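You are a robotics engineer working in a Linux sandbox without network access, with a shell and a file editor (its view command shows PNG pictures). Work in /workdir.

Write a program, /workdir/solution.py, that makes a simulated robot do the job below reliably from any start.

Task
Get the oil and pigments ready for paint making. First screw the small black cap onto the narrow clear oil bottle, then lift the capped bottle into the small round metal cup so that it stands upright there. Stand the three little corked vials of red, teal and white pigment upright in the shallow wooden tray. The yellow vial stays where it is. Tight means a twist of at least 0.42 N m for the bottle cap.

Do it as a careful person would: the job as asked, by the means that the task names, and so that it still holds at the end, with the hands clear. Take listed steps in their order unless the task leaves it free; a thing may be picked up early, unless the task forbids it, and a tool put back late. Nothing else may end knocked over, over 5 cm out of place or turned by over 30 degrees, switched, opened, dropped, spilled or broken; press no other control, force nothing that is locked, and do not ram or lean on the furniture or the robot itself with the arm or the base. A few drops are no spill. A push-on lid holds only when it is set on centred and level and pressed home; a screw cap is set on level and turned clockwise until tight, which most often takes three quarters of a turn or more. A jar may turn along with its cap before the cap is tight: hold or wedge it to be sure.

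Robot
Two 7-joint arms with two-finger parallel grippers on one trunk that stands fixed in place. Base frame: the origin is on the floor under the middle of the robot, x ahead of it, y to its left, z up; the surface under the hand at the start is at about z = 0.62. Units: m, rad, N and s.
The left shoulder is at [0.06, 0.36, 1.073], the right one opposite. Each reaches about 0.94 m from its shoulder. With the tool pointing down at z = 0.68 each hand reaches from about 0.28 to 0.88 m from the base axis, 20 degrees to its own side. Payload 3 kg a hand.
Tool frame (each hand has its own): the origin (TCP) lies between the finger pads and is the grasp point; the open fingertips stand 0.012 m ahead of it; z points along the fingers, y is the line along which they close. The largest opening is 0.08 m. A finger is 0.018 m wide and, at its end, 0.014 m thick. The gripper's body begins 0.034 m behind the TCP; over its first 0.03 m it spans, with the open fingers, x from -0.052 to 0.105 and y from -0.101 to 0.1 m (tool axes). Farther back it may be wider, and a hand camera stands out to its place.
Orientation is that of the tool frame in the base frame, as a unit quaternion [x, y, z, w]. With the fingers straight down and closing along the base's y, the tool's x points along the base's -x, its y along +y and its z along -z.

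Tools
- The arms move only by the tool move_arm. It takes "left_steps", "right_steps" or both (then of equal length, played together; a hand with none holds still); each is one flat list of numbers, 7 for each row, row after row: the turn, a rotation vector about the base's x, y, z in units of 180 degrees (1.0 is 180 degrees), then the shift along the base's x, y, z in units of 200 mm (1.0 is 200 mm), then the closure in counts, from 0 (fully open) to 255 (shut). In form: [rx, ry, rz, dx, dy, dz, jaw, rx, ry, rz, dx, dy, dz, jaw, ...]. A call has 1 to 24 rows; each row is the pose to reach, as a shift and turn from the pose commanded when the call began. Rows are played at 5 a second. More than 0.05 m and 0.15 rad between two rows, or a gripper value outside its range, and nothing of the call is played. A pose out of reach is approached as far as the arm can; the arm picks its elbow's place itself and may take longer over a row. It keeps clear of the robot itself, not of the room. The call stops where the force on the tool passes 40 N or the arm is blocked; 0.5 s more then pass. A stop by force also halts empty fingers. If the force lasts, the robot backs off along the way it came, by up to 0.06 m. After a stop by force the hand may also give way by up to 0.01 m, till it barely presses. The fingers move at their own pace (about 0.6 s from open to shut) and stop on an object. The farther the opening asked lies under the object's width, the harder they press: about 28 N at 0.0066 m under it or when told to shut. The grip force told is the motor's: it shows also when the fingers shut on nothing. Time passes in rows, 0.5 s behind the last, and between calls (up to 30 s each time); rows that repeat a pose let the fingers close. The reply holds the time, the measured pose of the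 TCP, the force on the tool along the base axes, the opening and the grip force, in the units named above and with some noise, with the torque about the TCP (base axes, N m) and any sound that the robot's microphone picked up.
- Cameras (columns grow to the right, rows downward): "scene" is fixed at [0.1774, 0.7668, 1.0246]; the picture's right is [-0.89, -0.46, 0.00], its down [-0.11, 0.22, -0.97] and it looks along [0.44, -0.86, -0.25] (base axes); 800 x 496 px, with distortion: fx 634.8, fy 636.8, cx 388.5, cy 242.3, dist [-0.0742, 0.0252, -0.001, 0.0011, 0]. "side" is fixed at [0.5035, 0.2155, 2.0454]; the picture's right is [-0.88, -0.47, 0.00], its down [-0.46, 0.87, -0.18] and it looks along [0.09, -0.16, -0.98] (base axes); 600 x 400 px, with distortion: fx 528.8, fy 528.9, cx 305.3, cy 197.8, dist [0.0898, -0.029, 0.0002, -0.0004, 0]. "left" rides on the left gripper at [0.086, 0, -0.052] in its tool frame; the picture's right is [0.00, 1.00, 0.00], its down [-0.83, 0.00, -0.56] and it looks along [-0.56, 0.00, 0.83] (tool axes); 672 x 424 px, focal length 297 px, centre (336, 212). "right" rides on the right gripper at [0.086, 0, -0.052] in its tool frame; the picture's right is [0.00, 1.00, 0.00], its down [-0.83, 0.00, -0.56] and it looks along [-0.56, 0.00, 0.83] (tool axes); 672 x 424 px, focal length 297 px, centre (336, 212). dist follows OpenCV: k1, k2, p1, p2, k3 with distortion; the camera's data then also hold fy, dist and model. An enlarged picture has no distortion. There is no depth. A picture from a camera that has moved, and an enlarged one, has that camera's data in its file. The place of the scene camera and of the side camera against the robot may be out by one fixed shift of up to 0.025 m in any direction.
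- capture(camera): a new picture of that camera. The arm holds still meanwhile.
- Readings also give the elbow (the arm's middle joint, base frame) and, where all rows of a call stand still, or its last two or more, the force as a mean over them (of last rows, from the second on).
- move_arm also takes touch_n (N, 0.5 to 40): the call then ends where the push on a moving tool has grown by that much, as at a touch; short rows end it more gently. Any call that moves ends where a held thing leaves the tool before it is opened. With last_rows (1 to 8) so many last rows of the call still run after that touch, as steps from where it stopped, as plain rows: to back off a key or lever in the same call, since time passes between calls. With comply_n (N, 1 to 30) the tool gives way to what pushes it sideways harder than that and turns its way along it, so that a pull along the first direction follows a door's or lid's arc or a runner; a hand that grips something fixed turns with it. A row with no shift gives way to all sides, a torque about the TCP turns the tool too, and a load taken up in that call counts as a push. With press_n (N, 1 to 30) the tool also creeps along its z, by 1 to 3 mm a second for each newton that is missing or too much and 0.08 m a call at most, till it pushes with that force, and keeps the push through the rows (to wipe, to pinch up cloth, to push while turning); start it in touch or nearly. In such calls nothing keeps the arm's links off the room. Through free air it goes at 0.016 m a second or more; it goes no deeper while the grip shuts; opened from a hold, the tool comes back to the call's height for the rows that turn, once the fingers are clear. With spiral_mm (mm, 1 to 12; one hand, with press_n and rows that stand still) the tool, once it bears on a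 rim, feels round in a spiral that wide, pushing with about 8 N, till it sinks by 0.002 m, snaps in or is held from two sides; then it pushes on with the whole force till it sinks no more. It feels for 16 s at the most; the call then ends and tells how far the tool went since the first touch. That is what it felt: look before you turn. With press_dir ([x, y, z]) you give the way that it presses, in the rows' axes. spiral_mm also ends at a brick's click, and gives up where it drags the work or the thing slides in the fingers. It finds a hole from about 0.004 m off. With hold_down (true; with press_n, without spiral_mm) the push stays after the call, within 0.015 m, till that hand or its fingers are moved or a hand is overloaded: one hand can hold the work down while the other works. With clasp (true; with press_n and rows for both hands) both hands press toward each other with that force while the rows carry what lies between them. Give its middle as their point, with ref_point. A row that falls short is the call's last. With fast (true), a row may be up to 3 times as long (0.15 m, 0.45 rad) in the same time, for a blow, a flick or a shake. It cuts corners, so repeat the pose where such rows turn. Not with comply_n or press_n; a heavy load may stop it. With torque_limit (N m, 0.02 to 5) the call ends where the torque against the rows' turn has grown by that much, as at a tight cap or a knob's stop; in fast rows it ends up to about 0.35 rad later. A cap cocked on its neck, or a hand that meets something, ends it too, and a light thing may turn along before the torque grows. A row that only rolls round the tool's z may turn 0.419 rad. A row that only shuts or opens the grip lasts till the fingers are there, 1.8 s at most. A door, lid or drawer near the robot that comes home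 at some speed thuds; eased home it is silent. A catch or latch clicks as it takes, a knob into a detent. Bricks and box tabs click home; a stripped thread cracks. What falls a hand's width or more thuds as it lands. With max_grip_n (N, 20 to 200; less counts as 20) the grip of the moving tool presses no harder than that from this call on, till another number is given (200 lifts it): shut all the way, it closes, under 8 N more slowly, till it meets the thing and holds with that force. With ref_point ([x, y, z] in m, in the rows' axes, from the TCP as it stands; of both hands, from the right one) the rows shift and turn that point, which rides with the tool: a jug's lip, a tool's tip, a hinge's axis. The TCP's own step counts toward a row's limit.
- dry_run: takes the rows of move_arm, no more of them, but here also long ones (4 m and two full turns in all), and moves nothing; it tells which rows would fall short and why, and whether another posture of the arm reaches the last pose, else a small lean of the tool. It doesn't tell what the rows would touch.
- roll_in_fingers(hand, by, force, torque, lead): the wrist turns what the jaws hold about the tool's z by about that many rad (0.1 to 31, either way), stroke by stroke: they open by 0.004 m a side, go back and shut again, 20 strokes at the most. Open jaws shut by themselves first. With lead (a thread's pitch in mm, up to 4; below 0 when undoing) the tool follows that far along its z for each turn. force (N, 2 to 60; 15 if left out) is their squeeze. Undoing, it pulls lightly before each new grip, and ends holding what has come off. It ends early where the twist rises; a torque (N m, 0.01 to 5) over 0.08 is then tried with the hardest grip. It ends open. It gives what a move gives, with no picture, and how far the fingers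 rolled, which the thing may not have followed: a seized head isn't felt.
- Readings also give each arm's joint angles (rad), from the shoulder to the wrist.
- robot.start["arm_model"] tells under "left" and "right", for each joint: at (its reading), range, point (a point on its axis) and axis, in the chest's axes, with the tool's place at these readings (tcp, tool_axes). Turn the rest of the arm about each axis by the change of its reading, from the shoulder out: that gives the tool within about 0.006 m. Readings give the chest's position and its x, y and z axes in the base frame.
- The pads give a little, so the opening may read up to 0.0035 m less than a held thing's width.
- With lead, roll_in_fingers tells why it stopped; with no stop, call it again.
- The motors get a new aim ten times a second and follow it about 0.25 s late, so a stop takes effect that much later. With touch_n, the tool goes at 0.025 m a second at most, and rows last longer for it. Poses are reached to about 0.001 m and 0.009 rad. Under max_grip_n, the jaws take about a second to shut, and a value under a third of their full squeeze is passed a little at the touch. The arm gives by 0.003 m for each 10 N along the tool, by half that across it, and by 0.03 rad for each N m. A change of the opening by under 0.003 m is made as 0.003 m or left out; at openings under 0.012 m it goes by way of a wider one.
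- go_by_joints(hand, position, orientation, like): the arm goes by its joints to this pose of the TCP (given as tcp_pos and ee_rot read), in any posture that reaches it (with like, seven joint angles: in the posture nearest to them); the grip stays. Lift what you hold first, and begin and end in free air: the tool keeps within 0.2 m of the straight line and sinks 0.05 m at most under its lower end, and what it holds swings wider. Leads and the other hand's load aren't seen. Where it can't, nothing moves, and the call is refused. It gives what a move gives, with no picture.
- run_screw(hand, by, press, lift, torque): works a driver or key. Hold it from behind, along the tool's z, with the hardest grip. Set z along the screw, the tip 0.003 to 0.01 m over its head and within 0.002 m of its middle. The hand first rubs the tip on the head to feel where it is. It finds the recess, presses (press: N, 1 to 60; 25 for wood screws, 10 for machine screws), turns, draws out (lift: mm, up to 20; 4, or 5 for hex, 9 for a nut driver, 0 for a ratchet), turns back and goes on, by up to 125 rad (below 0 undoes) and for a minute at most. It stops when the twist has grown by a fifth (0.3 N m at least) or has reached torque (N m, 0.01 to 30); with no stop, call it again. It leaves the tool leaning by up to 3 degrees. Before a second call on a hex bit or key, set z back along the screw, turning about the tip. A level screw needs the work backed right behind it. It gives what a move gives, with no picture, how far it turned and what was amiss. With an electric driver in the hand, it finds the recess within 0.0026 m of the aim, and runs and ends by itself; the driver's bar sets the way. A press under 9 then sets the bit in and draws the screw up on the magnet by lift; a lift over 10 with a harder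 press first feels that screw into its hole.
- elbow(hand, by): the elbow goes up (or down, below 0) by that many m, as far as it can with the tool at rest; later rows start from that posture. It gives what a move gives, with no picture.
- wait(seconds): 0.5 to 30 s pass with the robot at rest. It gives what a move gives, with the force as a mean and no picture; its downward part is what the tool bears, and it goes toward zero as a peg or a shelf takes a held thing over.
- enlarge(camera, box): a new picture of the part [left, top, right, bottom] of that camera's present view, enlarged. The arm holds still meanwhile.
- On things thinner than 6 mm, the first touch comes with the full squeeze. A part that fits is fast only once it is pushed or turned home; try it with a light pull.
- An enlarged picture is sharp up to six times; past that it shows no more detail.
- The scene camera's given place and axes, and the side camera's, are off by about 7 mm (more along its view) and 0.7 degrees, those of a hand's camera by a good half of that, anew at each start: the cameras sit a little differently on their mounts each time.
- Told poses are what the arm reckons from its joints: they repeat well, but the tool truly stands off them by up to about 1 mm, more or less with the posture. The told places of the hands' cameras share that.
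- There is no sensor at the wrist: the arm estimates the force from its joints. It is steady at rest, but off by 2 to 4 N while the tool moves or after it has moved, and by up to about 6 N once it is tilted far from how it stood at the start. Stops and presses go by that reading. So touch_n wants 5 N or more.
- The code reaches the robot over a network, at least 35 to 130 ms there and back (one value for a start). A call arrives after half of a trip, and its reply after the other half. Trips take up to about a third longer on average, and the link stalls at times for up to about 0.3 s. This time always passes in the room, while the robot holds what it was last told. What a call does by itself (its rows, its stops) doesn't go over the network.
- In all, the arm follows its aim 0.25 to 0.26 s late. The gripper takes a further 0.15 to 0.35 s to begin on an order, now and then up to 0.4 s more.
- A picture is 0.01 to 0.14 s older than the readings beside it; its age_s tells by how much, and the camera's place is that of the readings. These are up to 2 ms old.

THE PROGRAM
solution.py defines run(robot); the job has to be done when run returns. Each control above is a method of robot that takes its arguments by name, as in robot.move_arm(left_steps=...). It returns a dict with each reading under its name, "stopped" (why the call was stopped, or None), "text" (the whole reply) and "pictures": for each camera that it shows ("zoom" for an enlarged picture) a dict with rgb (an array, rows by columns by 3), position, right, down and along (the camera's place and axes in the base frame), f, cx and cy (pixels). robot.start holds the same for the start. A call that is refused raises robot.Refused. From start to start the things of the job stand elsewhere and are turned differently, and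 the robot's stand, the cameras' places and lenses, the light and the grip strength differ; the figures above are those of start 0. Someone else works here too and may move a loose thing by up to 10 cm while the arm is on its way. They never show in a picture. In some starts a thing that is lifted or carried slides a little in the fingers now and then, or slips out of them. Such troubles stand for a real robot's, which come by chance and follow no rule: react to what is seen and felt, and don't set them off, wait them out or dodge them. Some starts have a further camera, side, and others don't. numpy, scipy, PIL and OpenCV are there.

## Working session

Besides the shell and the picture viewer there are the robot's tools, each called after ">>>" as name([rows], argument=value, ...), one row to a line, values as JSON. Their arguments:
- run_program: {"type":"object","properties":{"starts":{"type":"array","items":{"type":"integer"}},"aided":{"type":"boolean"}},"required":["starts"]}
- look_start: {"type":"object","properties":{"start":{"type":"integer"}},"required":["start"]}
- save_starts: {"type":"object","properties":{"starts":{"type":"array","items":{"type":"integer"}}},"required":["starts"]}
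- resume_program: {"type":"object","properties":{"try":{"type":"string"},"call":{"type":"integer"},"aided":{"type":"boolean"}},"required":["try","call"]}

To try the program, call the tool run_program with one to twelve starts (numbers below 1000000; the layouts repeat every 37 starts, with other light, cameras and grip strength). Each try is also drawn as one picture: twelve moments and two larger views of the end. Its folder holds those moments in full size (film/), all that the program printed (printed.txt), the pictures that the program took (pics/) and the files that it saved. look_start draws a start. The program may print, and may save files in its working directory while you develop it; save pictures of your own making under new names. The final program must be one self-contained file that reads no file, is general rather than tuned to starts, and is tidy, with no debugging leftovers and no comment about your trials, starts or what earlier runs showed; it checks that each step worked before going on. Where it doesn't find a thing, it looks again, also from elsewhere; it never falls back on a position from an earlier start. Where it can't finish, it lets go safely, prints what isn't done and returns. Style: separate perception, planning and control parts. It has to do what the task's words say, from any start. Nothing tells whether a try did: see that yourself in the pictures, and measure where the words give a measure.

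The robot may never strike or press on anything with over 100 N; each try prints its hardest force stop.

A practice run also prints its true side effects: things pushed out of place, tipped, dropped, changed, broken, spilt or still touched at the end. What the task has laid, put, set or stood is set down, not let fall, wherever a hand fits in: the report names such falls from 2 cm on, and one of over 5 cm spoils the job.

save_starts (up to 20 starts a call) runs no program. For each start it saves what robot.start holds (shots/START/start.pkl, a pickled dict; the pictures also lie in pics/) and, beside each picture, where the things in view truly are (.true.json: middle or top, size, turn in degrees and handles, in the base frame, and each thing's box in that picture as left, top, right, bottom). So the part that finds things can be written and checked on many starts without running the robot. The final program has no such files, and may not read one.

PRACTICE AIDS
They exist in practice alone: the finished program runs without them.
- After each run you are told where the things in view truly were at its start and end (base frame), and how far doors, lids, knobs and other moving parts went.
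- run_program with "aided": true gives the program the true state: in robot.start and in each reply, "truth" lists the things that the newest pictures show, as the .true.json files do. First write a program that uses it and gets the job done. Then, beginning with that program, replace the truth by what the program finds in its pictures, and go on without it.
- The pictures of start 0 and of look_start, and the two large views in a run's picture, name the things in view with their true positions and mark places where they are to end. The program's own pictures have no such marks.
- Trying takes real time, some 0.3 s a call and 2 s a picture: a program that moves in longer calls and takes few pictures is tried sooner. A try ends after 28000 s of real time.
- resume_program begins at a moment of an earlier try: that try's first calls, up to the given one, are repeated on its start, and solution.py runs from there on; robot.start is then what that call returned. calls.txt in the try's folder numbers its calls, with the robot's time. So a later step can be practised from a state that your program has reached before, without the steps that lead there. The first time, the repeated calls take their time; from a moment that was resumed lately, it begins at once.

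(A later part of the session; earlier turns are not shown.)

```bash
cd /workdir && cat parts/3_control.py
```

```text
# ======================================================================================
# Control: moves
# ======================================================================================

class Hands:
    """The robot's two arms: their readings, and moves given as poses in the base frame."""
    WIDEST = 0.08

    def __init__(self, robot):
        self.robot, self.readings = robot, robot.start
        self.arms = {hand: Arm(robot.start, hand) for hand in HANDS}
        self.jaw = dict.fromkeys(HANDS, self.WIDEST)
        self.aim = {hand: self.pose(hand) for hand in HANDS}

    def read(self, hand, what):
        return np.array(self.readings[f"{hand}_{what}"], float)

    def pose(self, hand):
        return self.read(hand, "tcp_pos"), Rotation.from_quat(self.read(hand, "ee_rot")).as_matrix()

    def joints(self, hand):
        return self.read(hand, "joint angles")

    def opening(self, hand):
        return float(self.read(hand, "opening"))

    def balls(self, hand):
        return self.arms[hand].balls(self.joints(hand), self.opening(hand))

    def play(self, hand, turns, shifts, **options):
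        """One call of move_arm. Returns why it stopped, or None."""
        counts = np.clip(255 * (1 - self.jaw[hand] / self.WIDEST), 0, 255)
        rows = np.c_[np.divide(turns, np.pi), np.divide(shifts, 0.2), np.full(len(turns), counts)]
        self.readings = self.robot.move_arm(**{f"{hand}_steps": rows.ravel().tolist()}, **options)
        pos, rot = self.aim[hand]
        off_course = self.readings["stopped"] or "press_n" in options or "out of reach" in self.readings["text"]
        self.aim[hand] = self.pose(hand) if off_course else (pos + shifts[-1], turn(turns[-1]) @ rot)
        return self.readings["stopped"]

    def stay(self, hand, rows, **options):
        return self.play(hand, np.zeros((rows, 3)), np.zeros((rows, 3)), **options)

    def follow(self, hand, positions, rotations, step=0.025, **options):
        """Go through the poses in rows of at most step. Returns why the move stopped, or None."""
        pos, rot = self.aim[hand]
        positions, rotations = np.vstack([pos, positions]), np.concatenate([rot[None], rotations])
        turns = turn_between(rotations[:-1], rotations[1:])
        rows = np.maximum(norm(np.diff(positions, axis=0)) / step, norm(turns) / min(0.14, 5 * step + 0.02)) + 1e-6
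        marks = np.r_[0, np.cumsum(rows)]
        at = np.interp(np.linspace(0, marks[-1], int(np.ceil(marks[-1])) + 1)[1:], marks, np.arange(len(marks)))
        leg = np.minimum(at.astype(int), len(rows) - 1)
        share = (at - leg)[:, None]
        path = positions[leg] + share * (positions[leg + 1] - positions[leg])
        facing = turn(share * turns[leg]) @ rotations[leg]
        for first in range(0, len(path), 24):
            part = slice(first, first + 24)
            pos, rot = self.aim[hand]
            if norm(path[first] - pos) > 0.05 or norm(turn_between(rot, facing[first])) > 0.15:
                return "the way is out of reach"
            stopped = self.play(hand, turn_between(rot, facing[part]), path[part] - pos, **options)
            if stopped:
                return stopped
        return None

    def move(self, hand, pos, rot=None, step=0.025, **options):
        return self.follow(hand, pos[None], (self.aim[hand][1] if rot is None else rot)[None], step, **options)

    def settle(self, hand, pos, rot, tolerance):
        """Close the last small gap to a pose in free air, aiming past it by what the arm lags."""
        for _ in range(2):
            (at, facing), (aim_pos, aim_rot) = self.pose(hand), self.aim[hand]
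            if norm((pos - at)[:2]) < tolerance and norm(pos - at) < 2 * tolerance and norm(turn_between(facing, rot)) < 0.012:
                return
            if norm(pos - aim_pos) < tolerance / 2:
                expect_free(self.move(hand, aim_pos + 0.7 * (pos - at), rot, 0.01))
            else:
                expect_free(self.move(hand, pos, rot, 0.01))
        if norm(pos - self.pose(hand)[0]) > 0.004:
            raise Trouble(f"the {hand} hand does not reach its place")

    def set_opening(self, hand, width):
        self.jaw[hand] = width
        self.stay(hand, 1)

    def go(self, hand, postures):
        """Go by the joints through the postures, in stretches short enough to keep to the planned line."""
        for posture in postures:
            start = self.joints(hand)
            for joints in np.linspace(start, posture, 2 + int(np.abs(posture - start)[:6].max() / 1.2))[1:]:
                pos, rot = self.arms[hand].pose(joints)
                self.readings = self.robot.go_by_joints(hand=hand, position=pos.tolist(), like=joints.tolist(),
                                                        orientation=Rotation.from_matrix(rot).as_quat().tolist())
                self.aim[hand] = self.pose(hand) if self.readings["stopped"] else (pos, rot)
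                expect_free(self.readings["stopped"])

    def twist(self, hand):
        """The torque about the vertical between that hand and the other, as both of them feel it."""
        return (self.read(hand, "ft_torque")[2] - self.read(OTHER[hand], "ft_torque")[2]) / 2


def expect_free(stopped):
    if stopped:
        raise Trouble(f"a move was stopped: {stopped}")


# ======================================================================================
# Control: skills and the job
# ======================================================================================

class Worker:
    """Looks, picks, carries and screws, checking each step."""
    SURVEY = ((0.55, 0.08, 1.03, 45, -15), (0.52, 0.18, 0.93, -15, 0), (0.55, 0.12, 1.05, -70, -15))
    TIGHT = 0.42

    def __init__(self, robot):
        self.robot, self.hands, self.eyes = robot, Hands(robot), Eyes()
        self.loads = dict.fromkeys(HANDS)
        self.ways_out = {hand: [] for hand in HANDS}
        self.unsure = self.bottle_shifted = False

    @property
    def things(self):
        return self.eyes.things

    # ---- looking

    def view(self, hand, picture=None):
        hands, load = self.hands, self.loads[hand]
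        picture = picture or self.robot.capture(camera=hand)["pictures"][hand]
        return View(hand, picture, hands.pose(hand), hands.opening(hand), hands.balls(OTHER[hand]),
                    load and load.thing(*hands.pose(hand)))

    def survey(self):
        """Picture the bench from high up with both hands, and find everything on it."""
        views = [self.view(hand, self.robot.start["pictures"].get(hand)) for hand in HANDS]
        rests = {hand: arm.pose(arm.rest) for hand, arm in self.hands.arms.items()}
        expect_free(self.hands.move(HANDS[1], *rests[HANDS[1]], step=0.045))
        for hand in HANDS:
            for pos, rot in [viewpoint(hand, *place) for place in self.SURVEY] + [rests[hand]]:
                expect_free(self.hands.move(hand, pos, rot, 0.045))
                views.append(self.view(hand))
        self.eyes.survey(views)

    def look(self, hand, name=None, insist=True):
        """Take a fresh look. If insisted on, the named thing must show, to this hand's camera or to the other's."""
        for camera in (hand, OTHER[hand]):
            view = self.view(camera)
            seen = self.eyes.update(view, self.carried())
            if self.loads[camera]:
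                self.loads[camera] = Load.taken(self.eyes.measure_load(view), *self.hands.pose(camera))
            if not self.eyes.lost and (name is None or name in seen or not insist):
                return name in seen
        if name in self.eyes.lost or insist and name and name not in seen:
            self.unsure = True
            raise Trouble(f"cannot see the {name}")
        return name in seen

    def carried(self):
        return {load.name for load in self.loads.values() if load}

    def overview(self):
        """Look over the bench again, from more and more places, until nothing is missing."""
        seen = set()
        for hand in HANDS:
            self.rest(hand)
        for hand in HANDS:
            seen |= self.eyes.update(self.view(hand), ())
        for hand, pos, rot in plan_viewpoints():
            if seen >= self.eyes.wanted and not self.eyes.lost:
                break
            joints, reached = self.hands.arms[hand].natural(pos, rot)
            self.rest(OTHER[hand])
            way = reached and plan_transit(self.space(hand), joints)
            if way:
                self.hands.go(hand, way)
                seen |= self.eyes.update(self.view(hand), ())
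        self.unsure = False

    # ---- getting about

    def space(self, hand, other_at_rest=False):
        hands, other = self.hands, self.hands.arms[OTHER[hand]]
        balls = other.balls(other.rest, hands.WIDEST) if other_at_rest else hands.balls(OTHER[hand])
        things = [thing for thing in self.things.values() if thing.name not in self.carried()]
        return Space(hands.arms[hand], hands.joints(hand), self.eyes.bench, things, balls)

    def spaces(self):
        return [self.space(hand, other_at_rest=True) for hand in HANDS]

    def transit(self, hand, joints):
        way = plan_transit(self.space(hand), joints, self.hands.opening(hand))
        if way is None:
            raise Trouble(f"no free way for the {hand} arm")
        self.hands.go(hand, way)

    def rest(self, hand):
        if np.abs(self.hands.joints(hand) - self.hands.arms[hand].rest).max() > 0.3:
            self.transit(hand, self.hands.arms[hand].rest)

    def move_in(self, hand, pos, rot, step, touch):
        """A guarded move toward something, remembered so that the hand can leave the same way."""
        self.ways_out[hand].append(self.hands.aim[hand][0])
        return self.hands.move(hand, pos, rot, step, touch_n=touch)

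    def back_out(self, hand):
        while self.ways_out[hand]:
            expect_free(self.hands.move(hand, self.ways_out[hand].pop(), step=0.015))

    def let_go(self, hand):
        if self.hands.jaw[hand] == 0:
            self.hands.set_opening(hand, self.hands.opening(hand) + RELEASE_PLAY + 0.002)
        self.loads[hand] = None
        self.back_out(hand)

    # ---- picking and placing

    def approach(self, grasp, name, opening, stations):
        """Come to a grasp by way of the stations, following the thing with the camera. Returns the pose reached."""
        hand, hands = grasp.hand, self.hands
        planned = self.things[name].grip_point
        self.transit(hand, grasp.postures[-1])
        hands.jaw[hand] = opening
        for k, station in enumerate(stations):
            if k and self.move_in(hand, pos + station, grasp.rot, 0.006, 10):
                raise Trouble(f"touched something on the way to the {name}")
            self.look(hand, name, insist=not k)
            pos = grasp.pos + self.things[name].grip_point - planned
            if norm(pos - grasp.pos) > 0.008:
                raise Trouble(f"the {name} is not where it was")
            hands.settle(hand, pos + station, grasp.rot, 0.003 if station.any() else 0.0008)
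        return pos, grasp.rot

    def close_on(self, hand, name, width):
        hands = self.hands
        hands.set_opening(hand, 0.0)
        if not -0.008 < hands.opening(hand) - width < 0.003:
            raise Trouble(f"the fingers did not close on the {name} as expected")

    def pick(self, name, grasp):
        shape = self.things[name].shape
        pos, rot = self.approach(grasp, name, shape.grip_width + FINGER_PLAY, (RISE[-1], np.zeros(3)))
        self.close_on(grasp.hand, name, shape.grip_width)
        self.loads[grasp.hand] = Load.taken(self.things[name], pos, rot)
        self.ways_out[grasp.hand].clear()

    def check_grip(self, hand, stopped=None):
        load = self.loads[hand]
        if self.hands.opening(hand) < load.shape.grip_width / 2:
            self.loads[hand] = None
            self.eyes.dropped(load.thing(*self.hands.pose(hand)))
            raise Trouble(f"the {load.name} slipped out of the fingers")
        expect_free(stopped)

    def carry(self, hand, planner, target=None):
        """Carry the load to above its place, following the target with the camera. Returns the place."""
        hands = self.hands
        for _ in range(4):
            here = Grasp(hand, *hands.aim[hand], hands.joints(hand)[None], 0.0)
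            plan = planner(self.space(hand), self.loads[hand], [here])
            if not plan:
                raise Trouble(f"no free way for the {self.loads[hand].name}")
            route, foot = plan[1], plan[1].foot
            anchor = target and self.things[target].local(foot)
            self.check_grip(hand, hands.move(hand, route.pos[LIFT_STEPS], route.rot[LIFT_STEPS], 0.015))
            far = int(np.sum(norm((route.pos - route.pos[-1])[:, :2]) > 0.1))
            parts = [slice(LIFT_STEPS, far), slice(far, None)] if target and far > 2 * LIFT_STEPS else [slice(LIFT_STEPS, None)]
            unseen = True
            for part in parts:
                self.check_grip(hand, hands.follow(hand, route.pos[part], route.rot[part], 0.02))
                unseen &= not self.look(hand, target, insist=unseen and part is parts[-1])
                if target:
                    foot = self.things[target].pos + self.things[target].rot @ anchor
                if norm(foot - route.foot) > 0.008:
                    break
            else:
                return foot
        raise Trouble(f"the {target} keeps moving")

    def line_up(self, hand, foot):
        """Bring the load upright and exactly over the place. Returns the tool's pose with the load set down."""
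        load, (pos, rot) = self.loads[hand], self.hands.aim[hand]
        rot = righting(rot @ load.rot[:, 2]) @ rot
        down = foot - rot @ load.pos
        self.hands.settle(hand, np.r_[down[:2], pos[2]], rot, 0.0006 if load.shape is CAP else 0.001)
        self.check_grip(hand)
        return down, rot

    def lower(self, hand, down, rot, beyond):
        """Lower the load until it bears. Returns how far above the pose down that was."""
        hands = self.hands
        self.ways_out[hand].append(np.r_[down[:2], max(hands.pose(hand)[0][2], down[2] + HOVER)])
        stopped = hands.pose(hand)[0][2] > down[2] + 0.012 and hands.move(hand, down + 0.01 * UP, rot, 0.005, touch_n=7)
        self.check_grip(hand)
        if not stopped:
            stopped = hands.move(hand, down - beyond * UP, rot, 0.0015, touch_n=5)
            self.check_grip(hand)
        return hands.pose(hand)[0][2] - down[2] if stopped else -np.inf

    def set_down(self, hand, foot):
        name = self.loads[hand].name
        height = self.lower(hand, *self.line_up(hand, foot), 0.007)
        if not -0.005 < height < 0.012:
            raise Trouble(f"the {name} did not come to rest where it should")
        self.things[name] = replace(self.loads[hand].thing(*self.hands.pose(hand)), pos=foot, rot=np.eye(3))
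        self.let_go(hand)
        self.look(hand, name)

    def transfer(self, name, grasp, planner, target=None):
        self.rest(OTHER[grasp.hand])
        self.pick(name, grasp)
        self.set_down(grasp.hand, self.carry(grasp.hand, planner, target))

    def shift(self, name, grasp, foot, heights):
        """Move a thing to another spot of the bench."""
        goal = Goal(foot[None], np.zeros(1), heights)
        self.transfer(name, grasp, lambda *state: plan_route(*state, goal))

    def deliver(self, names, target, goal_of):
        """Take one of the named things to the target, or first to a spot from which that can be done."""
        goal = goal_of()
        plan = plan_delivery(self.spaces(), [self.things[name] for name in names], goal)
        if not plan:
            raise Trouble(f"no way to bring the {' or the '.join(names)} to the {target}")
        thing, grasp, route = plan
        if norm(goal.feet - route.foot).min() > 1e-6:
            return self.shift(thing.name, grasp, route.foot, BENCH_HEIGHTS)
        known = self.things[target].pos.copy()
        return self.transfer(thing.name, grasp, lambda *state: (
            norm(self.things[target].pos - known) < 0.008 and plan_route(*state, goal)
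            or plan_route(*state, goal_of())), target)

    def recover(self):
        """Put down whatever is held, free both hands and look over the bench again."""
        for hand in sorted(HANDS, key=lambda hand: not self.loads[hand]):
            if self.loads[hand]:
                self.back_out(hand)
                thing = self.loads[hand].thing(*self.hands.pose(hand))
                spots = free_spots(self.eyes.bench, self.space(hand).things, thing, thing.pos, 120)[::3]
                goal = bench_goal(spots, thing.pos, BENCH_HEIGHTS + (0.2,))
                self.set_down(hand, self.carry(hand, lambda *state: plan_route(*state, goal)))
            self.let_go(hand)
        if self.eyes.lost or self.unsure:
            self.overview()

    # ---- the cap

    def hold_bottle(self, hold):
        back = -HOLD_STANDOFF * unit(hold.rot[:, 2] * (1, 1, 0))
        self.approach(hold, "bottle", self.hands.WIDEST, (back + HOLD_RISE * UP, back, np.zeros(3)))
        self.close_on(hold.hand, "bottle", 2 * OPEN_BOTTLE.radius)

    def seat_cap(self, hand):
        """Set the carried cap on the neck so that it sinks to the start of the thread."""
        hands = self.hands
        foot = self.carry(hand, lambda *state: plan_cap_route(*state, self.things["bottle"]), "bottle")
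        down, rot = self.line_up(hand, foot)
        height = self.lower(hand, down - SEATED * UP, rot, 0.006)
        print("seat", height)
        if height > SEATED / 2:
            hands.stay(hand, 10, press_n=8, spiral_mm=4)
            print(hands.readings["text"][-300:])
            self.check_grip(hand)
            height = hands.pose(hand)[0][2] - down[2] + SEATED
        if not abs(height) < SEATED / 2:
            raise Trouble("the cap does not sit on the neck")

    def screw_cap(self, hand):
        """Turn the seated cap clockwise, stroke by stroke, until it takes well over the twist asked for."""
        hands = self.hands
        (seated, start), turned = hands.pose(hand), 0.0
        self.loads[hand] = None
        for stroke in range(10):
            slack = hands.twist(hand)
            stiff = hands.play(hand, np.outer(np.linspace(0, -STROKE, 15)[1:], UP), np.zeros((14, 3)),
                               press_n=4 if stroke else 6, torque_limit=0.3)
            for _ in range(12 if stiff else 0):
                if hands.twist(hand) - slack > self.TIGHT + 0.22 or turn_between(hands.pose(hand)[1], start)[2] > STROKE + 0.15:
                    break
                hands.play(hand, [-0.06 * UP], [np.zeros(3)])
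                print("  step", round(hands.twist(hand) - slack, 2), end="")
            turned += turn_between(hands.pose(hand)[1], start)[2]
            loaded = hands.twist(hand)
            hands.set_opening(hand, CAP.grip_width + RELEASE_PLAY)
            print("stroke", round(turned, 2), round(loaded - hands.twist(hand), 2), hands.pose(hand)[0])
            if loaded - hands.twist(hand) > self.TIGHT + 0.1:
                return turned
            expect_free(hands.move(hand, seated - PITCH * turned / (2 * np.pi) * UP, start))
            self.close_on(hand, "cap", CAP.grip_width)
        raise Trouble("the cap does not get tight")

    # ---- the steps of the job

    def cap_bottle(self):
        bottle, cap = self.things["bottle"], self.things["cap"]
        capping = plan_capping(self.spaces(), bottle, cap)
        if not capping or capping.cost > 5 and not self.bottle_shifted:
            move = plan_work_spot(self.spaces(), bottle, cap)
            if move:
                self.shift("bottle", move[0], move[1].foot, OPEN_BOTTLE_HEIGHTS)
                self.bottle_shifted = True
                return
        if not capping:
            raise Trouble("no way to hold the bottle and reach it with the cap")
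        holder, turner = capping.hold.hand, capping.grasp.hand
        self.rest(turner)
        self.hold_bottle(capping.hold)
        self.pick("cap", capping.grasp)
        self.seat_cap(turner)
        self.screw_cap(turner)
        self.eyes.capped()
        self.let_go(turner)
        self.rest(turner)
        self.let_go(holder)

    def bottle_into_cup(self):
        self.deliver(["bottle"], "cup", lambda: cup_goal(self.spaces(), self.things["cup"]))

    def vial_into_tray(self):
        names = [name for name in VIALS if name in self.things and not self.in_tray(name)]
        self.deliver(names, "tray", lambda: tray_goal(self.spaces(), self.things["tray"],
                                                      [self.things[name] for name in names]))

    def in_tray(self, name):
        vial, tray = self.things.get(name), self.things.get("tray")
        return bool(vial and tray and vial.upright and (np.abs(tray.local(vial.pos)[:2]) < TRAY_HALF - TRAY_WALL).all())

    def open_steps(self):
        """What is not done yet, in the order of the job: {description: (step, things that it needs)}."""
        bottle, cup = self.things.get("bottle"), self.things.get("cup")
        steps = {}
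        if not (bottle and bottle.shape is CAPPED_BOTTLE):
            steps["the cap is not tight on the bottle"] = self.cap_bottle, ("bottle", "cap")
        if not (bottle and cup and bottle.upright and norm((bottle.pos - cup.pos)[:2]) < 0.02):
            steps["the bottle does not stand in the cup"] = self.bottle_into_cup, ("bottle", "cup")
        if not all(map(self.in_tray, VIALS)):
            steps["not all three vials stand in the tray"] = self.vial_into_tray, ("tray",)
        return steps


def run(robot):
    worker = Worker(robot)
    worker.survey()
    troubles = 0
    while troubles < 4:
        steps = worker.open_steps()
        if not steps:
            worker.overview()
            if not worker.open_steps():
                break
            continue
        try:
            next(iter(steps.values()))[0]()
        except Trouble as trouble:
            print("trouble:", trouble)
            troubles += 1
            worker.recover()
    for text in worker.open_steps():
        print("Not done:", text)
```

```bash
cd /workdir && sed -n 322,350p parts/2_planning.py; echo -------; cat dev/aided.py; echo -------; cat dev/spy.py; echo ------; cat build.py; echo -----; cat dev/calls.py; ls dev runs
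```

```text
        return [Grip(0)]
    if shape is VIAL:
        return ([Grip(0), Grip(15), Grip(-15), Grip(-28, 0.003, 0.002), Grip(-38, 0.005, 0.004), Grip(-50, 0.005)]
                + [Grip(-38, 0.009, 0.007), Grip(-47, 0.009, 0.007), Grip(-38, 0.014, 0.009)] * fingertips)
    return ([Grip(tilt) for tilt in (0, 15, 30, -30, 45, -45, 60, -60)]
            + [Grip(-48, 0.002, 0.005), Grip(-48, 0.004, 0.008)])


def plan_grasps(space, thing, grip):
    """The ways to take a thing with that grip, best first."""
    pos, rot = grip.poses(thing.grip_point, HEADINGS)
    cost, postures = space.without(thing.name).stand_cost(pos, rot, thing.shape.grip_width + FINGER_PLAY, RISE)
    cost = cost + grip.price + 0.03 * postures[:, 0, 6] ** 2
    return [Grasp(space.arm.hand, pos[k], rot[k], postures[k], cost[k]) for k in cheapest(cost, len(cost))]


def place_poses(load, rot, feet):
    """Tool poses that stand the load upright on each foot, in every heading: positions, rotations, feet."""
    rots = np.tile(yawed(HEADINGS) @ righting(rot @ load.rot[:, 2]) @ rot, (len(feet), 1, 1))
    feet = np.repeat(feet, len(HEADINGS), 0)
    return feet - rots @ load.pos, rots, feet


def plan_route(space, load, grasps, goal, heading_costs=0.0):
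    """The cheapest way to carry the load from one of the grasps to the goal: (grasp, route), or None."""
    space, width = space.without(load.name), load.shape.grip_width
    pos, rot, feet = place_poses(load, grasps[0].rot, goal.feet)
    cost, postures = space.stand_cost(pos, rot, width + RELEASE_PLAY, RISE)
    cost = cost + np.repeat(goal.costs, len(HEADINGS)) + heading_costs
-------
# ---- dev: perception from the truth
NAMES={'bottle cap':'cap','linseed oil bottle':'bottle','medium cup':'cup','pigment vial':'v','vial tray':'tray'}
class Eyes:
    def __init__(s): s.things={}; s.lost=set(); s.wanted=set(SHAPES); s.said=set()
    def named(s,truth):
        out={}; vs=[t for t in truth if NAMES.get(t['name'])=='v']
        for t in truth:
            n=NAMES.get(t['name'])
            if n and n!='v': out[n]=t
        free=[n for n in VIALS+('yellow',)]
        pairs=sorted((norm(np.array(t['centre'])-s.guess(n)),k,n) for k,t in enumerate(vs) for n in free if n in s.things); used=set()
        for d,k,n in pairs:
            if k not in used and n not in out and (d<0.02 or len(s.things)>=len(s.wanted) and d<0.3): out[n]=vs[k]; used.add(k)
        for k,t in enumerate(vs):
            new=[n for n in free if n not in s.things and n not in out]
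            if k not in used and new: out['yellow' if t['yaw']==0 and 'yellow' in new else new[0]]=t
        return out
    def guess(s,n):
        t=s.held if s.held is not None and s.held.name==n else s.things[n]; return t.pos+t.axis*0.028
    held=None
    def make(s,n,t):
        shape=s.things[n].shape if n in s.things else SHAPES[n]; c=np.array(t['centre'])
        return Thing(n,shape,np.r_[c[:2],t['foot_top_z'][0]],yawed(np.radians(t['yaw'])) if n=='tray' else np.eye(3))
    def survey(s,views):
        for v in views: s.update(v,())
        s.wanted.discard('yellow'); sh=s.things['cap'].pos[:2]-[0.61,0.06]
        s.bench=Bench(np.array([0.358,-0.528])+sh,np.array([1.075,0.468])+sh,np.array([0.895,0.272])+sh,((np.array([0.927,-0.485])+sh,np.array([1.075,-0.215])+sh),))
    def update(s,view,skip):
        seen=set()
        if view.load is not None: s.held=view.load
        elif not skip: s.held=None
        for n,t in s.named(view.truth).items():
            if n in skip or n not in s.wanted and n!='yellow': continue
            new=s.make(n,t)
            if n in s.things and norm(new.pos-s.things[n].pos)>0.003: print('  MOVED',n,s.things[n].pos.round(3),new.pos.round(3),'tilt',t['tilt'],'view',view.index)
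            if t['tilt']>20: raise SystemExit('lying %s %s'%(n,t))
            s.things[n]=new; seen.add(n); s.lost.discard(n)
        return seen
    def measure_load(s,view):
        L=view.load; t=s.named(view.truth).get(L.name)
        if t:
            d=np.array(t['centre'])-(L.pos+L.axis*(0.168 if L.name=='bottle' else L.shape.height)/2)
            if norm(d)>0.0017 or t['tilt']>1: print('  SLID',L.name,(d@view.pose[1]*1e3).round(1),'tilt',t['tilt'],'view',view.index)
            return replace(L,pos=L.pos+d)
        return L
    def dropped(s,thing): s.things[thing.name]=thing; s.lost.add(thing.name)
    def capped(s): s.things['bottle'].shape=CAPPED_BOTTLE; del s.things['cap']; s.wanted.discard('cap')
-------
# ---- dev: records views and calls
import pickle, time
LOG=dict(views=[],calls=[])
class Spy:
    def __init__(s,r): s.r=r; s.start=r.start; s.Refused=r.Refused; s.truth=r.start.get('truth'); s.t=0; s.n=0; LOG['start']={k:v for k,v in r.start.items() if k!='pictures'}
    def __getattr__(s,name):
        def f(**kw):
            w=time.time(); out=getattr(s.r,name)(**kw); s.n+=1; LOG.setdefault('real',[]).append(time.time()-w)
            if out.get('truth') is not None and out.get('pictures'): s.truth=out['truth']
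            s.t=out.get('t',s.t)
            LOG['calls'].append((name,kw,{k:v for k,v in out.items() if k!='pictures'})); return out
        return f
_view=Worker.view
def view(self,hand,picture=None):
    v=_view(self,hand,picture); v.truth=self.robot.truth; v.index=len(LOG['views']); pic=dict(v.picture); pic['rgb']=cv2.imencode('.png',pic['rgb'])[1]
    L=v.load
    LOG['views'].append(dict(hand=hand,pic=pic,pose=self.hands.pose(hand),opening=self.hands.opening(hand),other=self.hands.balls(OTHER[hand]),load=L and (L.name,L.pos,L.rot),truth=v.truth,t=self.robot.t,call=self.robot.n,
        carried=self.carried(),known={n:(t.pos.copy(),t.rot.copy(),t.shape is CAPPED_BOTTLE) for n,t in self.things.items()}))
    return v
Worker.view=view
def _trace(name):
    f=getattr(Worker,name)
    def g(self,*a,**k):
        d=[x if isinstance(x,str) else '%s tilt%d %s c%.1f'%(x.hand,round(np.degrees(np.arcsin(-x.rot[2,0]))),x.pos.round(3),x.cost) if isinstance(x,Grasp) else x.round(3) if isinstance(x,np.ndarray) else '' for x in a]
        print('#%d t%.0f'%(self.robot.n,self.robot.t),name,*d); return f(self,*a,**k)
    setattr(Worker,name,g)
for _n in('pick','set_down','hold_bottle','overview'): _trace(_n)
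_run=run
def run(robot):
    t=time.time(); s=Spy(robot)
    try: _run(s)
    finally:
        pickle.dump(LOG,open('log.pkl','wb')); print('END calls',s.n,'views',len(LOG['views']),'sim %.0f real %.0f'%(s.t,time.time()-t))
------
import sys,glob
parts=sorted(glob.glob('/workdir/parts/[0-9]_*.py'))
src='\n\n'.join(open(p).read().rstrip('\n')+'\n' for p in parts)
open('/workdir/dev/sol.py','w').write(src)
if len(sys.argv)>1:
    extra='' if sys.argv[1]=='final' else '\n\n'+open(f'/workdir/dev/{sys.argv[1]}.py').read()
    open('/workdir/solution.py','w').write(src+extra)
print(src.count('\n'),'lines')
-----
import pickle,sys,glob,numpy as np
np.set_printoptions(precision=4,suppress=True,linewidth=220)
L=pickle.load(open(glob.glob(f'/workdir/runs/{sys.argv[1]}*/log.pkl')[0],'rb')); t0=0
a,b=int(sys.argv[2]),int(sys.argv[3])
for k,(n,kw,o) in enumerate(L['calls'],1):
    if a<=k<=b:
        h='left' if 'left_steps' in kw else 'right' if 'right_steps' in kw else kw.get('hand') or kw.get('camera') or h
        if n=='capture': print(k,'capture',h); continue
        r=np.array(kw.get(h+'_steps',[0]*7)).reshape(-1,7)
        print(k,'%.1fs'%(o['t']-t0),n[:4],h[0],len(r),'d',(r[-1,3:6]*200).round(1),'j%d'%r[-1,6],{x:y for x,y in kw.items() if not x.endswith('steps') and x not in('hand','position','like','orientation')} or '','p',o[h+'_tcp_pos'],'F',o[h+'_force'],'T',o[h+'_ft_torque'],'op',o[h+'_opening'],*(['other Tz',o[('left' if h=='right' else 'right')+'_ft_torque'][2]] if len(sys.argv)>4 else []),(o['stopped'] or '')[:75])
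    t0=o.get('t',t0)
dev:
__pycache__
a.txt
aided.py
aided_spy.py
b.txt
bot.py
cal0.py
cal1.py
calls.py
col.py
draw.py
geo.py
kin.py
lay.py
sol.py
spy.py
t1.py
t2.py
t3.py
t4.py

runs:
003_start10
004_start10
005_start6
006_start6
007_start6
008_start0
008_start1
008_start11
008_start13
008_start4
008_start8
010_start3
011_start17
011_start22
011_start3
011_start6
```

```bash
cd /workdir && cat dev/cal0.py; echo ------; cat dev/cal1.py; echo -----; cat dev/lay.py; echo ----; cat dev/geo.py; cat mont.py
```

```text
import pickle,sys,time,numpy as np,cv2
from scipy.spatial.transform import Rotation as Rot
from scipy.optimize import least_squares
np.set_printoptions(precision=2,suppress=True,linewidth=200)
Z=0.62
class View:
    def __init__(s,pic,hand):
        s.hand=hand; s.rgb=pic['rgb']; s.f,s.c=pic['f'],np.array([pic['cx'],pic['cy']])
        s.p0=np.array(pic['position']); s.R0=Rot.from_matrix(np.stack([pic['right'],pic['down'],pic['along']],1)).as_matrix(); s.fix(np.zeros(9))
    def fix(s,e): s.p=s.p0+s.R0@e[:3]; s.R=s.R0@Rot.from_rotvec(e[3:6]).as_matrix(); s.ff=s.f*(1+e[6]); s.cc=s.c+e[7:9]
    def project(s,P):
        d=(P-s.p)@s.R; return s.cc+s.ff*d[...,:2]/np.maximum(d[...,2:],1e-3)
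    def on_plane(s,uv,z):
        d=np.concatenate([(uv-s.cc)/s.ff,np.ones(uv.shape[:-1]+(1,))],-1)@s.R.T
        return s.p+d*(z-s.p[2])/d[...,2:]
STEP=0.0015
gx,gy=np.meshgrid(np.arange(0.25,1.1,STEP),np.arange(-0.65,0.65,STEP),indexing='ij'); G=np.stack([gx,gy,0*gx+Z],-1)
def chroma(rgb):
    l=np.log(cv2.GaussianBlur(rgb.astype(np.float32),(0,0),1.0)+4); return np.stack([l[...,0]-l[...,1],l[...,1]-l[...,2]],-1),l.mean(-1)
def grain(v):
    c,l=chroma(v.rgb); uv=v.project(G).astype(np.float32)
    rm=lambda a,**k:cv2.remap(a,uv[...,0],uv[...,1],cv2.INTER_LINEAR,**k)
    inside=rm(np.ones(l.shape,np.float32))>0.99; c=rm(c); l=rm(np.log(v.rgb.astype(np.float32).mean(-1)+4))
    core=inside&(abs(gx-0.6)<0.2)&(abs(gy)<0.35); ref=np.median(c[core],0)
    m=inside&(np.linalg.norm(c-ref,axis=-1)<0.10)&(l>np.median(l[core])-0.6)
    m=cv2.erode(m.astype(np.uint8),np.ones((9,9),np.uint8)).astype(np.float32)
    b=lambda s:cv2.GaussianBlur(l*m,(0,0),s)/(cv2.GaussianBlur(m,(0,0),s)+1e-4)
    return np.clip(b(1.2)-b(5),-0.04,0.04)*m,m
def matches(V,reach):
    T=[grain(v) for v in V]; out=[]; h=20
    for a in range(len(V)):
      for b in range(a+1,len(V)):
        if V[a].hand!=V[b].hand and (a+b)%3: continue
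        for i in range(h+reach,gx.shape[0]-h-reach,30):
          for j in range(h+reach,gx.shape[1]-h-reach,30):
            w=np.s_[i-h:i+h+1,j-h:j+h+1]
            if T[a][1][w].mean()<0.95 or T[b][1][w].mean()<0.95: continue
            r=cv2.matchTemplate(T[b][0][i-h-reach:i+h+reach+1,j-h-reach:j+h+reach+1],T[a][0][w],cv2.TM_CCOEFF_NORMED)
            k,l=np.unravel_index(r.argmax(),r.shape)
            if r[k,l]<0.6 or min(k,l)<1 or max(k,l)>2*reach-1: continue
            n=r[k-1:k+2,l-1:l+2].astype(float); g=np.array([n[2,1]-n[0,1],n[1,2]-n[1,0]])/2; x=(n[2,2]+n[0,0]-n[0,2]-n[2,0])/4
            H=-np.array([[n[2,1]+n[0,1]-2*n[1,1],x],[x,n[1,2]+n[1,0]-2*n[1,1]]])
            if np.linalg.eigvalsh(H)[0]<0.004: continue
            d=(np.array([k,l])-reach+np.linalg.solve(H,g))*STEP
            out.append((a,b,V[a].project(G[i,j]),V[b].project(G[i,j]+[*d,0]),np.linalg.cholesky(H/(1.05-n[1,1])).T))
    return out
def calibrate(V,free=False):
    x=np.zeros(19); sig=np.array(([0.004]*3+[0.007]*3+([0.01,1,1] if free else [1e-7]*3))*2+[0.003 if free else 1e-6])
    def setx(x):
        for v in V: v.fix(x[:9] if v.hand=='left' else x[9:18])
    for reach in(14,4):
        M=matches(V,reach); a,b,ua,ub,W=[np.array(k) for k in zip(*M)]
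        def res(y):
            x=y*sig; setx(x); d=np.zeros((len(a),2))
            for k,v in enumerate(V):
                d[a==k]+=v.on_plane(ua[a==k],Z+x[18])[:,:2]; d[b==k]-=v.on_plane(ub[b==k],Z+x[18])[:,:2]
            return np.concatenate([np.einsum('nij,nj->ni',W,d).ravel()/0.0005,y])
        s=least_squares(res,x/sig,loss='soft_l1' if reach>5 else 'cauchy'); x=s.x*sig; setx(x)
    r=res(s.x)[:-19]
    print('n',len(a),'med res %.2f'%np.median(abs(r)),'L',x[:3]*1e3,np.degrees(x[3:6]),'R',x[9:12]*1e3,np.degrees(x[12:15]), *( ('f%',x[[6,15]]*100,'c',x[[7,8,16,17]],'z',x[18:]*1e3) if free else ()))
def cap_err(v,cap):
    uv=v.project(np.array([*cap[:2],Z+0.008]))
    if not(25<uv[0]<647 and 25<uv[1]<290): return None
    a=np.linspace(0,2*np.pi,90); P=np.concatenate([np.stack([cap[0]+.017*np.cos(a),cap[1]+.017*np.sin(a),0*a+Z+h],1) for h in(0,.016)])
    m=cv2.moments(cv2.convexHull(v.project(P).astype(np.float32))); c0=np.array([m['m10'],m['m01']])/m['m00']
    u,w=uv.astype(int); g=v.rgb[w-24:w+25,u-24:u+25,0].astype(float); k=(g<0.5*(np.median(g)*0.8+g.min())).astype(np.uint8)
    n,lab,st,ce=cv2.connectedComponentsWithStats(k); c=ce[lab[24,24]]+[u-24,w-24]
    return (v.on_plane(c,Z+.008)-v.on_plane(c0,Z+.008))[:2]*1e3
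if __name__=='__main__':
  for s in(0,1,4,8,11,13):
    out,st=pickle.load(open(f'/workdir/runs/008_start{s}/survey.pkl','rb')); V=[View(o['pic'],o['hand']) for o in out]
    cap=[t['centre'] for o in out for t in o['truth'] if t['name']=='bottle cap'][0]
    def rep():
        e=np.array([e for e in[cap_err(v,cap) for v in V] if e is not None]); print('    cap err mean',e.mean(0),'std',e.std(0))
    rep(); t=time.time(); calibrate(V); rep(); calibrate(V,True); rep()
  print(time.time()-t)
  cv2.imwrite('/workdir/pics/m.png',np.hstack([grain(V[k])[0]*3000+128 for k in(3,9)]))
------
from cal0 import *
import cal0
def calibrate2(V,st=0.0005,sr=0.001,verbose=True):
    n=len(V); sig=np.array(([0.004,0.004,0.009]+[0.007]*3)*2+([st]*3+[sr]*3)*n); y=np.zeros(len(sig))
    def setx(x):
        x=x.reshape(-1,6)
        for k,v in enumerate(V): v.fix(np.r_[x[int(v.hand=='right')]+x[2+k],0,-0.5,-0.5])
    for reach in(14,4):
        M=matches(V,reach); a,b,ua,ub,W=[np.array(k) for k in zip(*M)]
        def res(y):
            setx(y*sig); d=np.zeros((len(a),2))
            for k,v in enumerate(V):
                d[a==k]+=v.on_plane(ua[a==k],Z)[:,:2]; d[b==k]-=v.on_plane(ub[b==k],Z)[:,:2]
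            return np.einsum('nij,nj->ni',W,d).ravel()/0.0005
        for it in range(5):
            r=res(y); J=np.stack([(res(y+1e-3*e)-r)/1e-3 for e in np.eye(len(y))],1)
            w=0.1/(1+(r/(1 if reach<5 else 8/2**it))**2)
            Hs=J.T@(J*w[:,None])+np.eye(len(y)); y=y-np.linalg.solve(Hs,J.T@(w*r)+y)
        x=y*sig; r=res(y)
    sd=np.sqrt(np.diag(np.linalg.inv(Hs)))*sig
    print('n',len(a),'med res %.2f'%np.median(abs(r)),'L',x[:3]*1e3,np.degrees(x[3:6]),'R',x[6:9]*1e3,np.degrees(x[9:12]),'sd',sd[:3]*1e3,'nuis',y[12:].reshape(-1,6).std(0))
    for v in V: v.fix(np.r_[x[:6] if v.hand=='left' else x[6:12],0,-0.5,-0.5])
if __name__=='__main__':
  tiles=[]
  for s in(0,1,4,8,11,13):
    out,st=pickle.load(open(f'/workdir/runs/008_start{s}/survey.pkl','rb')); V=[View(o['pic'],o['hand']) for o in out]
    calibrate2(V); row=[]
    for h in('left','right'):
        ks=[k for k,v in enumerate(V) if v.hand==h]; mean=np.mean([V[k].rgb for k in ks],0).astype(np.float32); k=ks[1]
        R=Rot.from_quat(out[k]['rot']).as_matrix(); p=np.array(out[k]['tcp'])
        for sg in(-1,1):
            zz,yy=np.meshgrid(np.arange(0.016,-0.012,-0.0001),sg*np.arange(0.035,0.059,0.0001),indexing='ij')
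            uv=V[k].project(p+np.stack([0*zz+0.009,yy,zz],-1)@R.T).astype(np.float32); t=cv2.remap(mean,uv[...,0],uv[...,1],cv2.INTER_CUBIC)*1.5
            t[40,::3]=t[::3,50]=t[::3,190]=t[220,::3]=[0,255,0]; row.append(t)
    tiles.append(np.hstack(row))
  cv2.imwrite('/workdir/pics/m.png',np.clip(np.hstack([np.vstack(tiles[:3]),np.vstack(tiles[3:])]),0,255).astype(np.uint8)[:,:,::-1])
-----
import sys; sys.path[:0]=['/workdir','/workdir/dev']
import os,pickle,time,numpy as np
from sol import *
from tools_lay2 import things as _things
np.set_printoptions(precision=3,suppress=True,linewidth=200)
def true_bench(sh):
    return Bench(np.array([0.358,-0.528])+sh,np.array([1.075,0.468])+sh,np.array([0.895,0.272])+sh,((np.array([0.927,-0.485])+sh,np.array([1.075,-0.215])+sh),))
def layout(s):
    st=pickle.load(open(f'/workdir/shots/{s}/start.pkl','rb')); T={}; vs=list(VIALS)
    full=[k for k in (s+37,s+74) if os.path.exists(f'/workdir/shots/{k}')]+[s]
    th={}
    for k in full: th.update(_things(k))
    for t in th.values():
        n={'bottle cap':'cap','linseed oil bottle':'bottle','medium cup':'cup','pigment vial':'v','vial tray':'tray'}.get(t['name'])
        if n=='v': n='yellow' if t['yaw']==0 and 'yellow' not in T else vs.pop(0)
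        if n: T[n]=Thing(n,SHAPES[n],np.array([*t['centre'][:2],BENCH_Z]),yawed(np.radians(t['yaw'])))
    if 'cap' not in T: T['cap']=Thing('cap',CAP,T['yellow'].pos+[-0.18,0.36,0])
    return st,T,true_bench(T['cap'].pos[:2]-[0.61,0.06])
def homes(arms): return {h:arms[h].rest for h in HANDS}
def spaces(arms,T,B,q): return [Space(arms[h],q[h],B,list(T.values()),arms[OTHER[h]].balls(q[OTHER[h]],0.08)) for h in HANDS]
def tilt_of(R): return round(np.degrees(np.arcsin(-R[2,0])))
----
import json,numpy as np,cv2
def load(f):
    c=json.load(open(f.replace('.png','.json'))); c={k:(np.array(v) if isinstance(v,list) else v) for k,v in c.items()}
    c['rgb']=cv2.imread(f)[:,:,::-1].copy(); return c
def ray(c,u,v): return c['along']+c['right']*(u-c['cx'])/c['f']+c['down']*(v-c['cy'])/c['f']
def onplane(c,u,v,n,P):
    d=ray(c,u,v); return c['position']+d*((np.array(P)-c['position'])@n)/(d@n)
def proj(c,P):
    d=np.atleast_2d(P)-c['position']; z=d@c['along']; x=d@c['right']/z; y=d@c['down']/z
    if 'dist' in c:
        k1,k2,p1,p2,k3=c['dist']; r=x*x+y*y; g=1+k1*r+k2*r*r+k3*r**3
        x,y=x*g+2*p1*x*y+p2*(r+2*x*x),y*g+p1*(r+2*y*y)+2*p2*x*y
    return np.stack([c['cx']+c['f']*x,c['cy']+c.get('fy',c['f'])*y],1)
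import sys
from PIL import Image, ImageDraw
def mont(files,out,cols=3,w=660):
    ims=[Image.open(f).convert('RGB') for f in files]
    ims=[i.resize((w,int(i.height*w/i.width)),Image.LANCZOS) for i in ims]
    h=max(i.height for i in ims); rows=(len(ims)+cols-1)//cols
    W=Image.new('RGB',(w*cols,h*rows))
    for k,i in enumerate(ims):
        ImageDraw.Draw(i).text((3,3),'/'.join(files[k].split('/')[-3:]).replace('/pics/',' '),fill=(255,255,0))
        W.paste(i,((k%cols)*w,(k//cols)*h))
    W.save(out)
if __name__=='__main__':
    mont(sys.argv[4:],sys.argv[1],int(sys.argv[2]),int(sys.argv[3]))
```

```bash
cd /workdir && for s in 3 17 6 22; do echo "== $s"; grep -n -B2 -A1 "trouble" runs/011_start$s/printed.txt | cut -c1-170; done; python3 dev/calls.py 011_start3 14 48 | cut -c1-200
```

```text
== 3
13-#88 t157 pick bottle right tilt30 [0.439 0.234 0.784] c1.0
14-#101 t180 set_down right [ 0.855 -0.015  0.631]
15:trouble: the bottle did not come to rest where it should
16-#107 t192 set_down right [ 0.74  -0.006  0.62 ]
== 17
15-#81 t134 pick white right tilt-28 [ 0.697 -0.194  0.658] c1.2
16-#92 t154 set_down right [ 0.848 -0.078  0.628]
17:trouble: the white did not come to rest where it should
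18-#99 t165 set_down right [ 0.71  -0.206  0.62 ]
== 6
== 22
13-#93 t159 pick red right tilt0 [ 0.475 -0.183  0.655] c0.0
14-#105 t179 set_down right [ 0.731 -0.106  0.628]
15:trouble: the red did not come to rest where it should
16-#111 t191 set_down right [ 0.59  -0.006  0.62 ]
14 2.4s move r 8 d [ 30.  60. 120.] j0  p [0.5503, -0.1201, 1.0502] F [0.2, -0.7, -0.7] T [0.0, -0.19, 0.02] op 0.0799 
15 capture right
16 2.7s move r 6 d [-130. -220.   30.] j0  p [0.4203, -0.3396, 1.0801] F [-0.2, -1.0, -0.8] T [-0.08, -0.07, 0.06] op 0.0799 
17 capture right
18 14.6s go_b l 1 d [0 0 0] j0  p [0.381, 0.2363, 0.8561] F [1.0, 1.1, 0.6] T [-0.08, 0.06, 0.0] op 0.0799 
19 capture left
20 3.7s move l 13 d [  0.  -0. -75.] j102 {'touch_n': 10} p [0.3808, 0.2364, 0.7814] F [0.4, -0.3, 0.8] T [0.05, 0.16, 0.09] op 0.048 
21 capture left
22 1.9s move l 1 d [0. 0. 0.] j255  p [0.3809, 0.2364, 0.7814] F [0.6, -0.7, 0.7] T [0.16, 0.18, 0.08] op 0.0281 
23 1.1s move l 1 d [0. 0. 7.] j255  p [0.3804, 0.2363, 0.7883] F [1.5, 0.8, -1.8] T [-0.08, 0.32, -0.06] op 0.0286 
24 1.2s move l 3 d [59. -2.  0.] j255  p [0.4401, 0.2345, 0.7887] F [-1.3, 0.1, -1.3] T [-0.19, -0.04, -0.08] op 0.0274 
25 capture left
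26 1.1s move l 2 d [17.  -3.7  0. ] j255  p [0.4566, 0.2302, 0.7883] F [-1.1, 1.3, -2.5] T [-0.25, 0.09, 0.03] op 0.0271 
27 1.4s move l 7 d [ 0.   0.  -9.3] j255 {'touch_n': 5} p [0.4576, 0.2303, 0.7885] F [0.5, 0.7, -1.7] T [-0.15, 0.12, 0.13] op 0.0269 stopped in row 4 (left hand): the force on the tool changed by as 
28 1.0s move l 1 d [0. 0. 0.] j131  p [0.4567, 0.2302, 0.7872] F [0.7, 0.6, -1.1] T [-0.02, 0.16, 0.14] op 0.0389 
29 1.6s move l 5 d [-0.6  0.  72.2] j131  p [0.4563, 0.23, 0.8601] F [0.0, -0.7, -0.7] T [0.21, 0.1, -0.05] op 0.0389 
30 capture left
31 11.6s go_b l 1 d [0 0 0] j0  p [0.4164, 0.2409, 0.8561] F [0.4, -0.2, -0.5] T [0.09, 0.03, 0.12] op 0.0389 
32 capture left
33 3.7s move l 13 d [  0.  -0. -75.] j102 {'touch_n': 10} p [0.4158, 0.2412, 0.781] F [-0.2, -0.7, 1.1] T [-0.08, -0.04, 0.15] op 0.048 
34 capture left
35 1.8s move l 1 d [0. 0. 0.] j255  p [0.4159, 0.2413, 0.7811] F [-0.5, -0.6, 0.9] T [-0.1, -0.06, 0.16] op 0.0274 
36 1.1s move l 1 d [0. 0. 7.] j255  p [0.4158, 0.2414, 0.7879] F [-0.7, 0.5, -4.8] T [-0.19, -0.06, -0.13] op 0.0274 
37 1.0s move l 2 d [24. -7.  0.] j255  p [0.4394, 0.2345, 0.7882] F [-1.0, -0.5, -2.1] T [-0.05, -0.03, -0.04] op 0.0274 
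38 capture left
39 1.0s move l 1 d [-1.1 -0.4  0. ] j255  p [0.4397, 0.2333, 0.7885] F [-0.5, -0.3, -2.5] T [-0.08, 0.03, -0.02] op 0.0274 
40 2.1s move l 10 d [  0.    0.  -13.8] j255 {'touch_n': 5} p [0.439, 0.2334, 0.7813] F [-0.4, 0.6, -2.4] T [-0.07, -0.09, 0.07] op 0.0274 stopped in row 7 (left hand): the force on the tool changed b
41 1.2s move l 1 d [0. 0. 0.] j129  p [0.4391, 0.2334, 0.7813] F [0.1, 0.3, 0.2] T [-0.04, -0.03, 0.09] op 0.0394 
42 1.6s move l 5 d [-0.1  0.2 74.9] j129  p [0.4387, 0.2337, 0.8565] F [1.0, 0.7, -1.7] T [-0.14, 0.18, -0.05] op 0.0394 
43 capture left
44 2.8s go_b l 1 d [0 0 0] j0  p [0.4197, 0.3402, 1.0805] F [1.3, 0.1, -1.8] T [-0.06, 0.12, -0.01] op 0.0394 
45 2.8s go_b r 1 d [0 0 0] j0  p [0.4319, -0.1052, 0.9847] F [2.5, -3.3, -2.0] T [0.2, 0.25, 0.18] op 0.0799 
46 2.0s go_b r 1 d [0 0 0] j0  p [0.4268, 0.0885, 0.9145] F [1.4, -4.4, -2.2] T [0.04, 0.04, 0.14] op 0.0799 
47 2.0s go_b r 1 d [0 0 0] j0  p [0.4089, 0.1832, 0.7784] F [1.2, -3.1, -0.7] T [-0.09, 0.08, 0.32] op 0.0799 
48 capture right
```

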